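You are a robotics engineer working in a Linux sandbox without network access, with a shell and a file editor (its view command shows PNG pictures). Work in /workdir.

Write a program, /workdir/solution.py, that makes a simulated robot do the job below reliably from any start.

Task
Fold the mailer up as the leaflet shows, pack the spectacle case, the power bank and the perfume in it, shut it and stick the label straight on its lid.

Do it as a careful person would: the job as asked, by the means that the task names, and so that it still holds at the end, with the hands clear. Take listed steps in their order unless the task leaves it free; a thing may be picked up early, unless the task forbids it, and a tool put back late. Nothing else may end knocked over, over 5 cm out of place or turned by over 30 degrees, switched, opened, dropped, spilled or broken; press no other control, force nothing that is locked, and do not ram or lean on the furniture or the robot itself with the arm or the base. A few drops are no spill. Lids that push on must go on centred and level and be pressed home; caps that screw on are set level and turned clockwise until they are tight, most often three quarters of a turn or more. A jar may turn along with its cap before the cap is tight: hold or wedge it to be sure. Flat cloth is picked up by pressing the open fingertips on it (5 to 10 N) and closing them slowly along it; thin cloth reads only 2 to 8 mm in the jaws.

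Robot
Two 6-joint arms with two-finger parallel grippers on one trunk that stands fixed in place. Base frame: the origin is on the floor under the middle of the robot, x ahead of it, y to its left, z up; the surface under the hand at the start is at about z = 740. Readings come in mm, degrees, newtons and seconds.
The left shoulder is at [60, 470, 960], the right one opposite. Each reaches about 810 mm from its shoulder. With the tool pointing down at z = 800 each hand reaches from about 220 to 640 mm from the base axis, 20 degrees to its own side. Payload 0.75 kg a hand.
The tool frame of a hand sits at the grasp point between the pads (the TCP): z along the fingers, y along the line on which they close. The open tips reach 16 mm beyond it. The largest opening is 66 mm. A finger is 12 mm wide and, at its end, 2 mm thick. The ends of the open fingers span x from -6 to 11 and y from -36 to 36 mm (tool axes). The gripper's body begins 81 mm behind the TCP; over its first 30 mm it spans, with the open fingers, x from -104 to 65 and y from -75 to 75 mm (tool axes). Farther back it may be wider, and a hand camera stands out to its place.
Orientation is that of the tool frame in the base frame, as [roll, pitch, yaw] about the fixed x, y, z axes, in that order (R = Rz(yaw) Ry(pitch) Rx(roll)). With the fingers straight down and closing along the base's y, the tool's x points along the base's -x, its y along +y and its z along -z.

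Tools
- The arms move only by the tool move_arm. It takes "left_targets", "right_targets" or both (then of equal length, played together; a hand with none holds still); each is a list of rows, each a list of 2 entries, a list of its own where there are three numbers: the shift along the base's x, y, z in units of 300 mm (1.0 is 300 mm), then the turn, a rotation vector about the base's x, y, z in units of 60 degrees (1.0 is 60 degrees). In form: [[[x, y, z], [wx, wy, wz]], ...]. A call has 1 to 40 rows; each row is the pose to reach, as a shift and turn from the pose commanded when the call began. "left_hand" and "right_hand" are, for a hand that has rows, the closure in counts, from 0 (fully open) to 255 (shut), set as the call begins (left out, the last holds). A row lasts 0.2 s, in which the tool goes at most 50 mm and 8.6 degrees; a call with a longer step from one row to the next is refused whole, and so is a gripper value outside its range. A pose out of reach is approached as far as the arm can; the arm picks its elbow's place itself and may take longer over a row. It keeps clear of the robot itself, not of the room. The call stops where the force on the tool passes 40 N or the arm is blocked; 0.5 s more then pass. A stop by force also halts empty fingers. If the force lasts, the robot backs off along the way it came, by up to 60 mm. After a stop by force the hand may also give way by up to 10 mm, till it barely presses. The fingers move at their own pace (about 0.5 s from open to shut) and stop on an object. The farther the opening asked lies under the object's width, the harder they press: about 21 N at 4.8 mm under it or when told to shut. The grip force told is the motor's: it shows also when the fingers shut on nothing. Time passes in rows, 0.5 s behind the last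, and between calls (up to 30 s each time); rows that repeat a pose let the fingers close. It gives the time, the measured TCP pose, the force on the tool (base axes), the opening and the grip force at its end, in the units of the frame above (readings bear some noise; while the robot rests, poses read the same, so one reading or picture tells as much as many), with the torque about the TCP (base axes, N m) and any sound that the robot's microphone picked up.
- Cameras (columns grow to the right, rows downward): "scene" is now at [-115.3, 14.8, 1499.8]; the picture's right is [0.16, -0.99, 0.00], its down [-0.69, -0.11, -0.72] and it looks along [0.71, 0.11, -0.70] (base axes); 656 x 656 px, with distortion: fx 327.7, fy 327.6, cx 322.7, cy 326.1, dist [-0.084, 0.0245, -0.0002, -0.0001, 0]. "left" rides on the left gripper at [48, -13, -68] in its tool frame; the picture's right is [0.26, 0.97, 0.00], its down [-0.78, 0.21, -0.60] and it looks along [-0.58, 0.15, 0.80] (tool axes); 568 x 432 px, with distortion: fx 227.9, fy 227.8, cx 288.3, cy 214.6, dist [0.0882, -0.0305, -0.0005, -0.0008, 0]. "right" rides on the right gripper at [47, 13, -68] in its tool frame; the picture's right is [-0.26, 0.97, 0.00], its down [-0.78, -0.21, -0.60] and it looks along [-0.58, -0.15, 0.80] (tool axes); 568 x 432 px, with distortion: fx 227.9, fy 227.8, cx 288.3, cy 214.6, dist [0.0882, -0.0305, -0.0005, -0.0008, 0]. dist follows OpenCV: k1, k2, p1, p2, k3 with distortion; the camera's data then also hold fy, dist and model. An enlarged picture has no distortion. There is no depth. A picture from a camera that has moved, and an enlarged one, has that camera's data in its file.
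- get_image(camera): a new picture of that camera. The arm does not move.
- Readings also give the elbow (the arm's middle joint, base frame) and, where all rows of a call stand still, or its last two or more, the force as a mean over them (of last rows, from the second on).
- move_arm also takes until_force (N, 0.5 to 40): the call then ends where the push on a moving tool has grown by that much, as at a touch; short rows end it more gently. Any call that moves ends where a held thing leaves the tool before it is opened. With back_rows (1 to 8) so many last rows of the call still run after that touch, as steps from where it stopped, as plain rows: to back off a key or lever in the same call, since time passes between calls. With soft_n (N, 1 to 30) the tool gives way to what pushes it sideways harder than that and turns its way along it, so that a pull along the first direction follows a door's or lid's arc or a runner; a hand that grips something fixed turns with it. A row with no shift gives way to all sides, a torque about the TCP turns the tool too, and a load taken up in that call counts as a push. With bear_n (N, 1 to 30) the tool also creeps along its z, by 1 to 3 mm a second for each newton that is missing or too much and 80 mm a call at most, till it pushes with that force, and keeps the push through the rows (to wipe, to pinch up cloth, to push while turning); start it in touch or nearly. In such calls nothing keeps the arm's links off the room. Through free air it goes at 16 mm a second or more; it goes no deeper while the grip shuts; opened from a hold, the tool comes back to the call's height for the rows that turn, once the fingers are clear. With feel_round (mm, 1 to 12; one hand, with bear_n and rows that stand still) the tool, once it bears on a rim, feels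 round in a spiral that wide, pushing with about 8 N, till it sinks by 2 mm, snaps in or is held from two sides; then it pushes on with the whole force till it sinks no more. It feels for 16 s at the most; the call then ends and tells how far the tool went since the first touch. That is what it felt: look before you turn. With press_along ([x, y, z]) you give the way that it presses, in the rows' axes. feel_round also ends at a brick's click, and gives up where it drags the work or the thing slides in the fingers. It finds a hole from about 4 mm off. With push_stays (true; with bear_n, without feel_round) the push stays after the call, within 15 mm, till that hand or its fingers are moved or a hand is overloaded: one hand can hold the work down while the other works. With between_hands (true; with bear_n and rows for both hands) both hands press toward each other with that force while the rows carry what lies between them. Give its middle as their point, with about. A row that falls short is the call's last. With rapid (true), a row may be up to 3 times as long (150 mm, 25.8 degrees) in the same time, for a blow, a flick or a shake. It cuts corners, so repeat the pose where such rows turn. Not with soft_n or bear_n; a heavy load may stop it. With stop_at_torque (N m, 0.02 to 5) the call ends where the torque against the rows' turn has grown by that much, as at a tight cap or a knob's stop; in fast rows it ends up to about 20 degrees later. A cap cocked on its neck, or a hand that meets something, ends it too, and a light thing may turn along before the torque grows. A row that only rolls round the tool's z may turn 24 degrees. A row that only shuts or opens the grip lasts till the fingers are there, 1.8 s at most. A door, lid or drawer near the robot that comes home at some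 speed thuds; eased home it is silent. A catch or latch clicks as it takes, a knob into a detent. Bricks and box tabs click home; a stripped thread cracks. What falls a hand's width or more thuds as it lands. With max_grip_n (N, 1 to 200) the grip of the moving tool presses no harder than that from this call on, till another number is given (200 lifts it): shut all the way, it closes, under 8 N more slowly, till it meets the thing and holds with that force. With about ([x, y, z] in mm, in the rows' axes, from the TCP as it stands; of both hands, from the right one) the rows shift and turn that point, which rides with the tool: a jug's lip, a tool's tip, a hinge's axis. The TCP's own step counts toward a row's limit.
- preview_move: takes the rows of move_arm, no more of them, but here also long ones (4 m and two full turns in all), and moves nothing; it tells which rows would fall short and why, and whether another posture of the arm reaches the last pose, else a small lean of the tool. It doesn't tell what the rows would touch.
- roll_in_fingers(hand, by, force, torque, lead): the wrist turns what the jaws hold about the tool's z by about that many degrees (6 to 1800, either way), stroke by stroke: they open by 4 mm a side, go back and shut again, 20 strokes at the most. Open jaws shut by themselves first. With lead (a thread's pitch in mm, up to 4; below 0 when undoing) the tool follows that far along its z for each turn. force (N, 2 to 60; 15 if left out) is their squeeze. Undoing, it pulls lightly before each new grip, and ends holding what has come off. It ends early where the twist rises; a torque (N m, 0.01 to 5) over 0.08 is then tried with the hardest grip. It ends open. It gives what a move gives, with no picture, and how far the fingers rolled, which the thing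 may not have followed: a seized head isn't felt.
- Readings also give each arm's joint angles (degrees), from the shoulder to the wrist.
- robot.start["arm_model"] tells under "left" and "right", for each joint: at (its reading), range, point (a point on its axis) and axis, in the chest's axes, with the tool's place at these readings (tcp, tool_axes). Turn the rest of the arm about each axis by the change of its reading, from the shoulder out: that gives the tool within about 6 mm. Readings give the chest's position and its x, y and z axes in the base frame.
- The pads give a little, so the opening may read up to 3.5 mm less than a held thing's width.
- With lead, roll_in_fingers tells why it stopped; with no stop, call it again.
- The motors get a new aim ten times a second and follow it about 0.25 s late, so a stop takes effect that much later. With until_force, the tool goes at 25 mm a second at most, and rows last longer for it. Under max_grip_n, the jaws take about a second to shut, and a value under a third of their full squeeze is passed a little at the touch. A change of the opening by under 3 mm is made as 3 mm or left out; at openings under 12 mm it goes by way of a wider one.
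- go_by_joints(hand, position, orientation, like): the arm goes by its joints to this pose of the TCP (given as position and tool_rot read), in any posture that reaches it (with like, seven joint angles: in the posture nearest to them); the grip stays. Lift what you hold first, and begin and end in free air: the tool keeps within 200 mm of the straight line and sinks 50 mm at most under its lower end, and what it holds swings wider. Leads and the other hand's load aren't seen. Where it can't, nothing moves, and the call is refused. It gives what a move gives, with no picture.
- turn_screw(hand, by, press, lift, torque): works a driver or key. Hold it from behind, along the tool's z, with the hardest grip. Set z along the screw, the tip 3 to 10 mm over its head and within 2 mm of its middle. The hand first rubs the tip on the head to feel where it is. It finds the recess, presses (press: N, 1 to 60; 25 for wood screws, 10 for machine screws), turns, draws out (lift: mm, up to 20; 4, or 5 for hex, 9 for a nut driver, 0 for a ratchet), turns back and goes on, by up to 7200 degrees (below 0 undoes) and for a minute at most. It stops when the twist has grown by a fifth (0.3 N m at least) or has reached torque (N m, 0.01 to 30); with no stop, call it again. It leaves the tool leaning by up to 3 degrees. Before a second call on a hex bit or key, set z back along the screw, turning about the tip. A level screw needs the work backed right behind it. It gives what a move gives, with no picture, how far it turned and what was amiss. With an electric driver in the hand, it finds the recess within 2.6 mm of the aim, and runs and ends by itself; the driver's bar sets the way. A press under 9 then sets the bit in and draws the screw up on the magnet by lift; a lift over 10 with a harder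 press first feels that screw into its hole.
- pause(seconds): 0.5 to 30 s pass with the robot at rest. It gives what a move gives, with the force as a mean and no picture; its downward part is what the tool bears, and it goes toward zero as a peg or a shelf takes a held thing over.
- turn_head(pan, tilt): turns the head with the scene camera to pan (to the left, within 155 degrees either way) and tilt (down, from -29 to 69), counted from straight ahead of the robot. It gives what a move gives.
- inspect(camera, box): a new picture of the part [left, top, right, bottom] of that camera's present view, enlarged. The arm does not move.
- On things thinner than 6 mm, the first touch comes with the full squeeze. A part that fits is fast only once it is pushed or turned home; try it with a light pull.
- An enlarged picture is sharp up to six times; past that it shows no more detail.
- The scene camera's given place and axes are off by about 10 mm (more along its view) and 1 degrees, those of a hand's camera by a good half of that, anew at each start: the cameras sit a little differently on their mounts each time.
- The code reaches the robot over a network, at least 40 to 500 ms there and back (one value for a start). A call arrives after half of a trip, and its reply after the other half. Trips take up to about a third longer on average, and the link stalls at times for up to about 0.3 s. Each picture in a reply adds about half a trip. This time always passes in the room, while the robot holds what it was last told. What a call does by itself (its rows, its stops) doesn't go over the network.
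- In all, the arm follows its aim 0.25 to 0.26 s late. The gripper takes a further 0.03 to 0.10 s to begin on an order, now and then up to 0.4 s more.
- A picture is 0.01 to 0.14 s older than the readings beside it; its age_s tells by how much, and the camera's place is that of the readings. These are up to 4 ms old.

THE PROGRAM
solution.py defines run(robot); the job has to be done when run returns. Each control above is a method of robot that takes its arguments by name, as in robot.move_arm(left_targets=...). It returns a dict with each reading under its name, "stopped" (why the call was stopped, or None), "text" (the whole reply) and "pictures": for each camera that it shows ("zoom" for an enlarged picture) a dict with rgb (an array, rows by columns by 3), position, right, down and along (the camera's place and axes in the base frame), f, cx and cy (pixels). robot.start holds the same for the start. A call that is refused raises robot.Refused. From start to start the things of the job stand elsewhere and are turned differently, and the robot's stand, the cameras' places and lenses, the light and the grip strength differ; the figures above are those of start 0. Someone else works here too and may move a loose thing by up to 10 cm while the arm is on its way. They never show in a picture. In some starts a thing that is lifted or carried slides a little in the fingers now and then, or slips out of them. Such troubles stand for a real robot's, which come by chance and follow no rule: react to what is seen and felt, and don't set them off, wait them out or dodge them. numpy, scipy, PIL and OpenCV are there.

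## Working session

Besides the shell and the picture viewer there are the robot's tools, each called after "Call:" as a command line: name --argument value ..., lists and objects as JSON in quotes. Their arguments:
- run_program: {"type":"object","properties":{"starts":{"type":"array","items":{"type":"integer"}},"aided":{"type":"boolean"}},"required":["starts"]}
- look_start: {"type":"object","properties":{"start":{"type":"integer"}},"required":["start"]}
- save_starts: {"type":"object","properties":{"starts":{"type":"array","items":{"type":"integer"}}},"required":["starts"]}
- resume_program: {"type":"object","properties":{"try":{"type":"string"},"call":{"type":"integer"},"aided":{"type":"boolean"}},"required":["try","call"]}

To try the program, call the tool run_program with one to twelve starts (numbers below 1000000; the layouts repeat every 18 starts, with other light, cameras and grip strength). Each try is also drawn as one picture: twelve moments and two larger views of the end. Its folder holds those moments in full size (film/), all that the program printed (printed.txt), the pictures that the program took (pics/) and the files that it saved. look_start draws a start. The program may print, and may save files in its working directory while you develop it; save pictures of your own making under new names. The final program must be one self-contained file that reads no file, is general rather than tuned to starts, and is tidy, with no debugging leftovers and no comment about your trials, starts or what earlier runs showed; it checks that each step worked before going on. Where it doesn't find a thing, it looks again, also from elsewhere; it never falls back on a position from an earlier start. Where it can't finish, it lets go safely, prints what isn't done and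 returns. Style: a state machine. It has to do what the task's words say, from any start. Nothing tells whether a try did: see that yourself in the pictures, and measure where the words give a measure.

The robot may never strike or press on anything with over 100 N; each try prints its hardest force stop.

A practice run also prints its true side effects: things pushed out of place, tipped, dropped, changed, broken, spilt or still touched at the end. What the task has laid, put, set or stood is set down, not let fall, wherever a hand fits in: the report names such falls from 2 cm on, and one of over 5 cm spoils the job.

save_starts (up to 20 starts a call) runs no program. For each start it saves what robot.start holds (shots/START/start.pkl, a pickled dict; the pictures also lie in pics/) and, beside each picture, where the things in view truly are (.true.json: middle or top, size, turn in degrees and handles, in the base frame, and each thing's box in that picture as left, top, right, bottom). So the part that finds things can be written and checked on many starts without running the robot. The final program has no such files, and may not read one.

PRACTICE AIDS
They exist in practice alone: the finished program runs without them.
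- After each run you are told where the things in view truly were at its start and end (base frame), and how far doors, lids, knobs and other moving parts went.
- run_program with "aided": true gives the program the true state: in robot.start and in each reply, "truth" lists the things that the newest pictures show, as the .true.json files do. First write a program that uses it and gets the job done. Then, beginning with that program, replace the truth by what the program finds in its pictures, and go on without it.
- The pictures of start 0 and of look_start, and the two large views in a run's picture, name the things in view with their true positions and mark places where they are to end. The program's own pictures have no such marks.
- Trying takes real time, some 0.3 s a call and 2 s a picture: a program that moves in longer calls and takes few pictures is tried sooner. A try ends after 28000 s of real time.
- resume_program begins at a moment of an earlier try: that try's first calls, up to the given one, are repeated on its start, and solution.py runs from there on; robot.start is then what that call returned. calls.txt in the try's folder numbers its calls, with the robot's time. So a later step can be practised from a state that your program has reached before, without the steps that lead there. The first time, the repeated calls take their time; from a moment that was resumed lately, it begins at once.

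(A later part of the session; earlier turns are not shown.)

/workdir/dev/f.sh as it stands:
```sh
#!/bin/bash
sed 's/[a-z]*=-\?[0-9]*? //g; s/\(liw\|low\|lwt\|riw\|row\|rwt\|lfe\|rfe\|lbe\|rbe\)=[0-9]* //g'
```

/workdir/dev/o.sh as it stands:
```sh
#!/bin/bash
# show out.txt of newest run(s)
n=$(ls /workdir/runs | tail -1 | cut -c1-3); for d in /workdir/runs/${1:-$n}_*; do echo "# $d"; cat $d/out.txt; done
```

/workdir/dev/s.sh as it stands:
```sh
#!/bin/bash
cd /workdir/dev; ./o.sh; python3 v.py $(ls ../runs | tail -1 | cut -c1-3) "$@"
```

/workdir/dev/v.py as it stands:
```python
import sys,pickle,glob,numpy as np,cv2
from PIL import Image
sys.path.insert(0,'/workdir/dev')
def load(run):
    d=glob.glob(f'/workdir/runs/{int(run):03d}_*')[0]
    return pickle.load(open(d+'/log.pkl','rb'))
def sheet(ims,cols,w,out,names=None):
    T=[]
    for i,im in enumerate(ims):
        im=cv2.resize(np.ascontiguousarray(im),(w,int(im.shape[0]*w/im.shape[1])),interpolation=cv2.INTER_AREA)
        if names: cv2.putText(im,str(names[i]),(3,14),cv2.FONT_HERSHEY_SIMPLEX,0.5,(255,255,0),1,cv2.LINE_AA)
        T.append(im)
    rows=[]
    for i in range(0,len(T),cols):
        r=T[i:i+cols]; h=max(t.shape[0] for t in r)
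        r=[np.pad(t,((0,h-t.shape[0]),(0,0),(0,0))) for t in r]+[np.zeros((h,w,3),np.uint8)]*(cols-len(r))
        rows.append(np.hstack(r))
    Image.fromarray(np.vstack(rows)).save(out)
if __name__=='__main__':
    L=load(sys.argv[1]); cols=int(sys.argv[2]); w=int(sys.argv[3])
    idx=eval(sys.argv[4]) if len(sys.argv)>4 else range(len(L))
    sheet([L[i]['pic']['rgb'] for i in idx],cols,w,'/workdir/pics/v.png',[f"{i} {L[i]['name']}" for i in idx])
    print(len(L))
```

Call:
resume_program --try "057_start5" --call 483 --aided true

```text
start 5: the program ran to its end; ended at 768 s after 56 calls; force stops 0; side effects: none; picture: runs/059_start5/film.png
truly, at the start (base frame, mm): mailer middle [298.0, 5.0, 741.0], turned -68.0 degrees; spectacle case middle [339.0, 521.0, 753.0], turned 92.0 degrees; mailer inside top [302.0, 6.0, 743.0], turned -68.0 degrees; power bank middle [429.0, 335.0, 750.0], turned 102.0 degrees; perfume middle [271.0, 335.0, 753.0], turned -89.0 degrees; label middle [349.0, -355.0, 815.0], turned -51.0 degrees; mailer right outer wall middle [346.0, -116.0, 741.0], turned to -0.0 degrees (shut 90.0, open 0.0); mailer back wall middle [383.0, 38.0, 741.0], turned to -0.0 degrees (shut 90.0, open 0.0); mailer right back ear middle [426.0, -75.0, 741.0], turned to 0.0 degrees (shut 90.0, open 0.0); mailer right wall top middle [359.0, -148.0, 741.0], turned to 0.0 degrees (shut 90.0, open 0.0); mailer front wall middle [214.0, -28.0, 741.0], turned to 0.0 degrees (shut 90.0, open 0.0); mailer right front ear middle [260.0, -141.0, 741.0], turned to -0.0 degrees (shut 90.0, open 0.0); mailer right inner wall middle [372.0, -180.0, 741.0], turned to 0.0 degrees (shut 90.0, open 0.0); mailer right lid wing middle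 [506.0, -31.0, 741.0], turned to 0.0 degrees (shut 90.0, open 0.0); mailer lid middle [465.0, 71.0, 741.0], turned to -0.0 degrees (shut 90.0, open 0.0); mailer left back ear middle [336.0, 151.0, 741.0], turned to 0.0 degrees (shut 90.0, open 0.0)
truly, at the end (base frame, mm): mailer middle [401.0, 8.0, 741.0], turned -91.0 degrees; spectacle case middle [388.0, 19.0, 779.0], turned 90.0 degrees; power bank middle [405.0, 34.0, 753.0], turned -4.0 degrees; perfume middle [398.0, -29.0, 756.0], turned 178.0 degrees; label middle [349.0, -355.0, 815.0], turned -51.0 degrees; label feeder middle [388.0, -324.0, 777.0], turned -51.0 degrees; mailer left wall top middle [402.0, 103.0, 805.0], turned to 81.6 degrees (shut 90.0, open 0.0); mailer left lid wing middle [400.0, 94.0, 821.0], turned to 93.2 degrees (shut 90.0, open 0.0); mailer left front ear middle [370.0, 104.0, 772.0], turned to 89.5 degrees (shut 90.0, open 0.0); mailer left outer wall middle [403.0, 107.0, 773.0], turned to 89.6 degrees (shut 90.0, open 0.0); mailer left inner wall middle [402.0, 100.0, 774.0], turned to 97.7 degrees (shut 90.0, open 0.0); mailer right wall top middle [399.0, -87.0, 805.0], turned to 80.3 degrees (shut 90.0, open 0.0); mailer right lid wing middle [396.0, -78.0, 821.0], turned to 91.8 degrees (shut 90.0, open 0.0); mailer right outer wall middle [399.0, -90.0, 773.0], turned to 89.6 degrees (shut 90.0, open 0.0); mailer right front ear middle [366.0, -86.0, 772.0], turned to 89.5 degrees (shut 90.0, open 0.0); mailer right inner wall middle [399.0, -83.0, 775.0], turned to 98.9 degrees (shut 90.0, open 0.0)
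truly, parts that move: mailer right outer wall turns from 90 (shut) to 0 (open) degrees: -0 at the start, -0 to 89.6 on the way, 89.6 at the end; mailer back wall turns from 90 (shut) to 0 (open) degrees: -0 at the start, -0 to 90.5 on the way, 90.5 at the end; mailer right back ear turns from 90 (shut) to 0 (open) degrees: 0 at the start, 0 to 89.5 on the way, 89.5 at the end; mailer right wall top turns from 90 (shut) to 0 (open) degrees: 0 at the start, 0 to 80.3 on the way, 80.3 at the end; mailer front wall turns from 90 (shut) to 0 (open) degrees: 0 at the start, 0 to 89.8 on the way, 89.8 at the end; mailer right front ear turns from 90 (shut) to 0 (open) degrees: -0 at the start, -0 to 89.5 on the way, 89.5 at the end; mailer right inner wall turns from 90 (shut) to 0 (open) degrees: 0 at the start, 0 to 99 on the way, 98.9 at the end; mailer right lid wing turns from 90 (shut) to 0 (open) degrees: 0 at the start, 0 to 93 on the way, 91.8 at the end
```

```bash
cd /workdir/dev; ./s.sh 5 360 "range(0,20)" | ./f.sh
```

```text
# /workdir/runs/059_start5
pinched r [ 53.7  66.1 207.3] F [-1.8  2.   1.5] g 2.0 bw=89 fw=89 llw=93 lid=2 rlw=92 [376.   8.  -2.] t 0
rolled r [ 19.6  66.8 176.6] F [-2.3 -0.8  4.6] g 2.0 bw=90 fw=89 llw=93 lid=16 rlw=92 tf=71 [398.   7.   0.] t 0
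astride l [ 44.1  66.6 173. ] F [ 4.1 -1.9 -1.9] g 66.0 llw=93 lid=16 rlw=92 tf=72 [398.   7.   0.] t 0
taken l [ 38.5  56.4 168.8] F [-1.1  0.4  1.5] g 51.0 llw=93 lid=16 rlw=92 tf=72 [398.   7.   0.] t 0
alone l [ 36.9  56.3 166.3] F [0.2 0.6 4.2] g 51.5 llw=93 lid=17 rlw=92 tf=60 [398.   7.   0.] t 0
folding l [ 36.6  56.1 166.2] F [ 1.3 -0.1  3.8] g 44.5 llw=93 lid=18 rlw=92 tf=68 [398.   7.   0.] t 0
folding l [ 37.2  55.4 164.9] F [2.  1.2 5.5] g 37.6 llw=93 lid=18 rlw=92 tf=80 [400.   6.  -1.] t 0
   STOP 505 stopped in row 3 (left hand): the held thing left the tool; the commanded pose is now the measured one
   TEXT 505 stopped in row 3 (left hand): the held thing left the tool; the commanded pose is now the measured one
folding l [ 42.2  54.9 169.5] F [0.4 0.5 3.8] g 29.1 llw=93 lid=17 rlw=92 tf=86 [400.   6.  -1.] t 0
## checkpoint m 508 731.2
lowering l [ 17.   54.9 160.7] F [ 2.6 -1.9  0.6] g 32.1 fw=90 llw=93 lid=31 rlw=92 tf=69 [400.   6.  -1.] t 0
lowering l [-23.2  54.5 126.4] F [-0.2 -0.1  3.9] g 32.1 llw=93 lid=53 rlw=92 tf=68 [400.   6.  -1.] t 0
lowering l [-30.   54.7 112.8] F [-1.3 -0.   3.9] g 32.1 llw=93 lid=60 rlw=92 tf=68 [400.   6.  -1.] t 0
lowering l [-34.6  54.8 104.6] F [ 0.1 -1.5  2.3] g 35.4 llw=93 lid=64 rlw=92 tf=66 [400.   6.  -1.] t 0
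lowering l [-37.6  55.5  97.3] F [ 0.3 -1.   2.9] g 35.2 llw=93 rlw=92 tf=63 [400.   6.  -1.] t 0
down l [-24.6  49.9 105.8] F [ 0.3  0.  -0.3] g 66.0 fw=90 llw=93 lid=69 rlw=92 tf=48 [400.   6.  -1.] t 0
down l [-28.1  53.4  91.9] F [0.5 0.6 3. ] g 66.0 fw=90 llw=93 rlw=92 tf=48 [400.   6.  -1.] t 0
down l [-31.   53.3  80.7] F [ 0.  -0.2  3. ] g 66.0 fw=90 llw=93 rlw=92 tf=48 [400.   6.  -1.] t 0
down l [-32.8  53.   73.8] F [-0.3 -1.1  2.7] g 66.0 fw=90 llw=93 rlw=92 tf=47 [400.   6.  -1.] t 0
down l [-33.5  53.2  71.5] F [ 0.1 -0.8 11.2] g 66.0 fw=90 llw=93 rlw=92 tf=32 [400.   6.  -1.] t 0
shut l [-63.7  48.7 128.5] F [ 0.1  0.3 -2.7] g 66.0 fw=90 llw=93 lid=56 rlw=92 tf=37 [400.   6.  -1.] t 0
llw=93 rlw=92 tf=39?
## checkpoint n 539 767.9
real 175 robot 767.9 calls 539
20
```

View /workdir/pics/v.png

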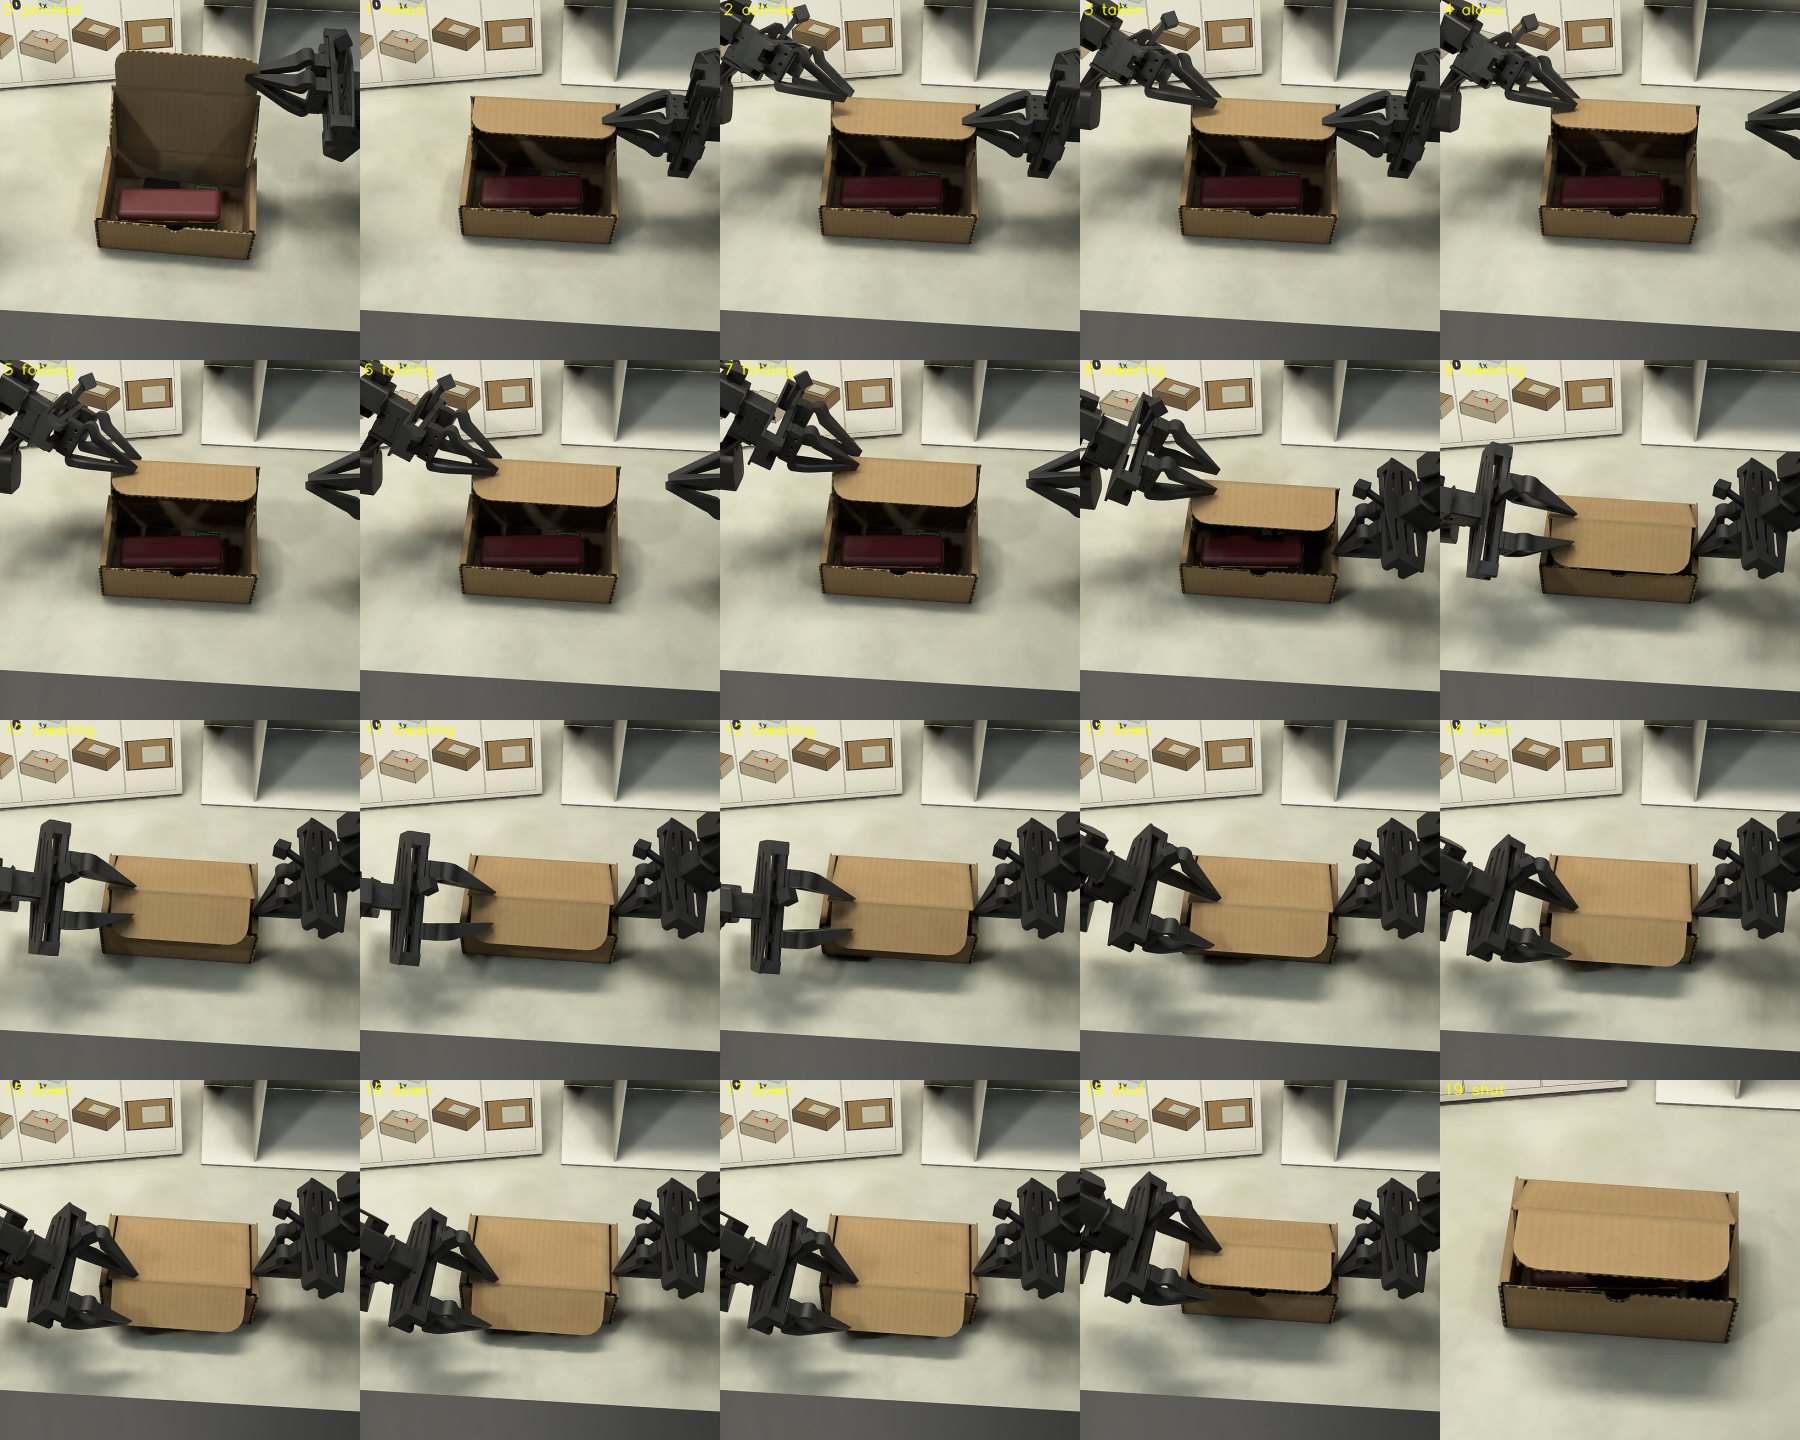

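```bash
cd /workdir; ls; ls dev; wc -l dev/*.py | tail -80
```

```text
__pycache__
dev
parts.py
pics
runs
shots
solution.py
start0
summ.py
b.sh
cal.pkl
core.py
d1.py
d2.py
d3.py
dbg.py
dev_st.py
dry.py
e1.py
e10.py
e11.py
e12.py
e13.py
e14.py
e15.py
e16.py
e17.py
e18.py
e19.py
e2.py
e20.py
e21.py
e22.py
e23.py
e24.py
e25.py
e26.py
e27.py
e28.py
e29.py
e3.py
e30.py
e4.py
e5.py
e6.py
e7.py
e8.py
e9.py
f.sh
fold.py
fold_v1.py
goods.py
hand.py
job0.py
lib0.py
mk.sh
model.py
more.txt
o.sh
opt.py
pack.py
s.sh
see.py
shut.py
shut_v1.py
t1.py
t10.py
t11.py
t12.py
t13.py
t14.py
t15.py
t16.py
t17.py
t18.py
t19.py
t2.py
t20.py
t21.py
t22.py
t23.py
t24.py
t3.py
t4.py
t5.py
t6.py
t7.py
t8.py
t9.py
v.py
vis0.py
   377 dev/core.py
     7 dev/d1.py
    25 dev/d2.py
    15 dev/d3.py
    71 dev/dbg.py
    21 dev/dev_st.py
    83 dev/dry.py
    20 dev/e1.py
    29 dev/e10.py
    28 dev/e11.py
    26 dev/e12.py
    21 dev/e13.py
    37 dev/e14.py
    17 dev/e15.py
     8 dev/e16.py
    12 dev/e17.py
    17 dev/e18.py
    21 dev/e19.py
    23 dev/e2.py
     6 dev/e20.py
     8 dev/e21.py
     9 dev/e22.py
    22 dev/e23.py
    17 dev/e24.py
    27 dev/e25.py
    15 dev/e26.py
     8 dev/e27.py
    19 dev/e28.py
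    11 dev/e29.py
    31 dev/e3.py
     9 dev/e30.py
    31 dev/e4.py
    27 dev/e5.py
    27 dev/e6.py
    18 dev/e7.py
    23 dev/e8.py
    19 dev/e9.py
   344 dev/fold.py
   163 dev/fold_v1.py
    90 dev/goods.py
    54 dev/hand.py
    69 dev/job0.py
   113 dev/lib0.py
    31 dev/model.py
    39 dev/opt.py
    92 dev/pack.py
   235 dev/see.py
    97 dev/shut.py
    83 dev/shut_v1.py
    34 dev/t1.py
     7 dev/t10.py
    11 dev/t11.py
     7 dev/t12.py
    14 dev/t13.py
    14 dev/t14.py
    10 dev/t15.py
    22 dev/t16.py
    19 dev/t17.py
    19 dev/t18.py
    11 dev/t19.py
    15 dev/t2.py
    13 dev/t20.py
    15 dev/t21.py
    23 dev/t22.py
     9 dev/t23.py
     9 dev/t24.py
     7 dev/t3.py
    31 dev/t4.py
    27 dev/t5.py
    23 dev/t6.py
    38 dev/t7.py
    33 dev/t8.py
    31 dev/t9.py
    23 dev/v.py
    41 dev/vis0.py
  3101 total
```

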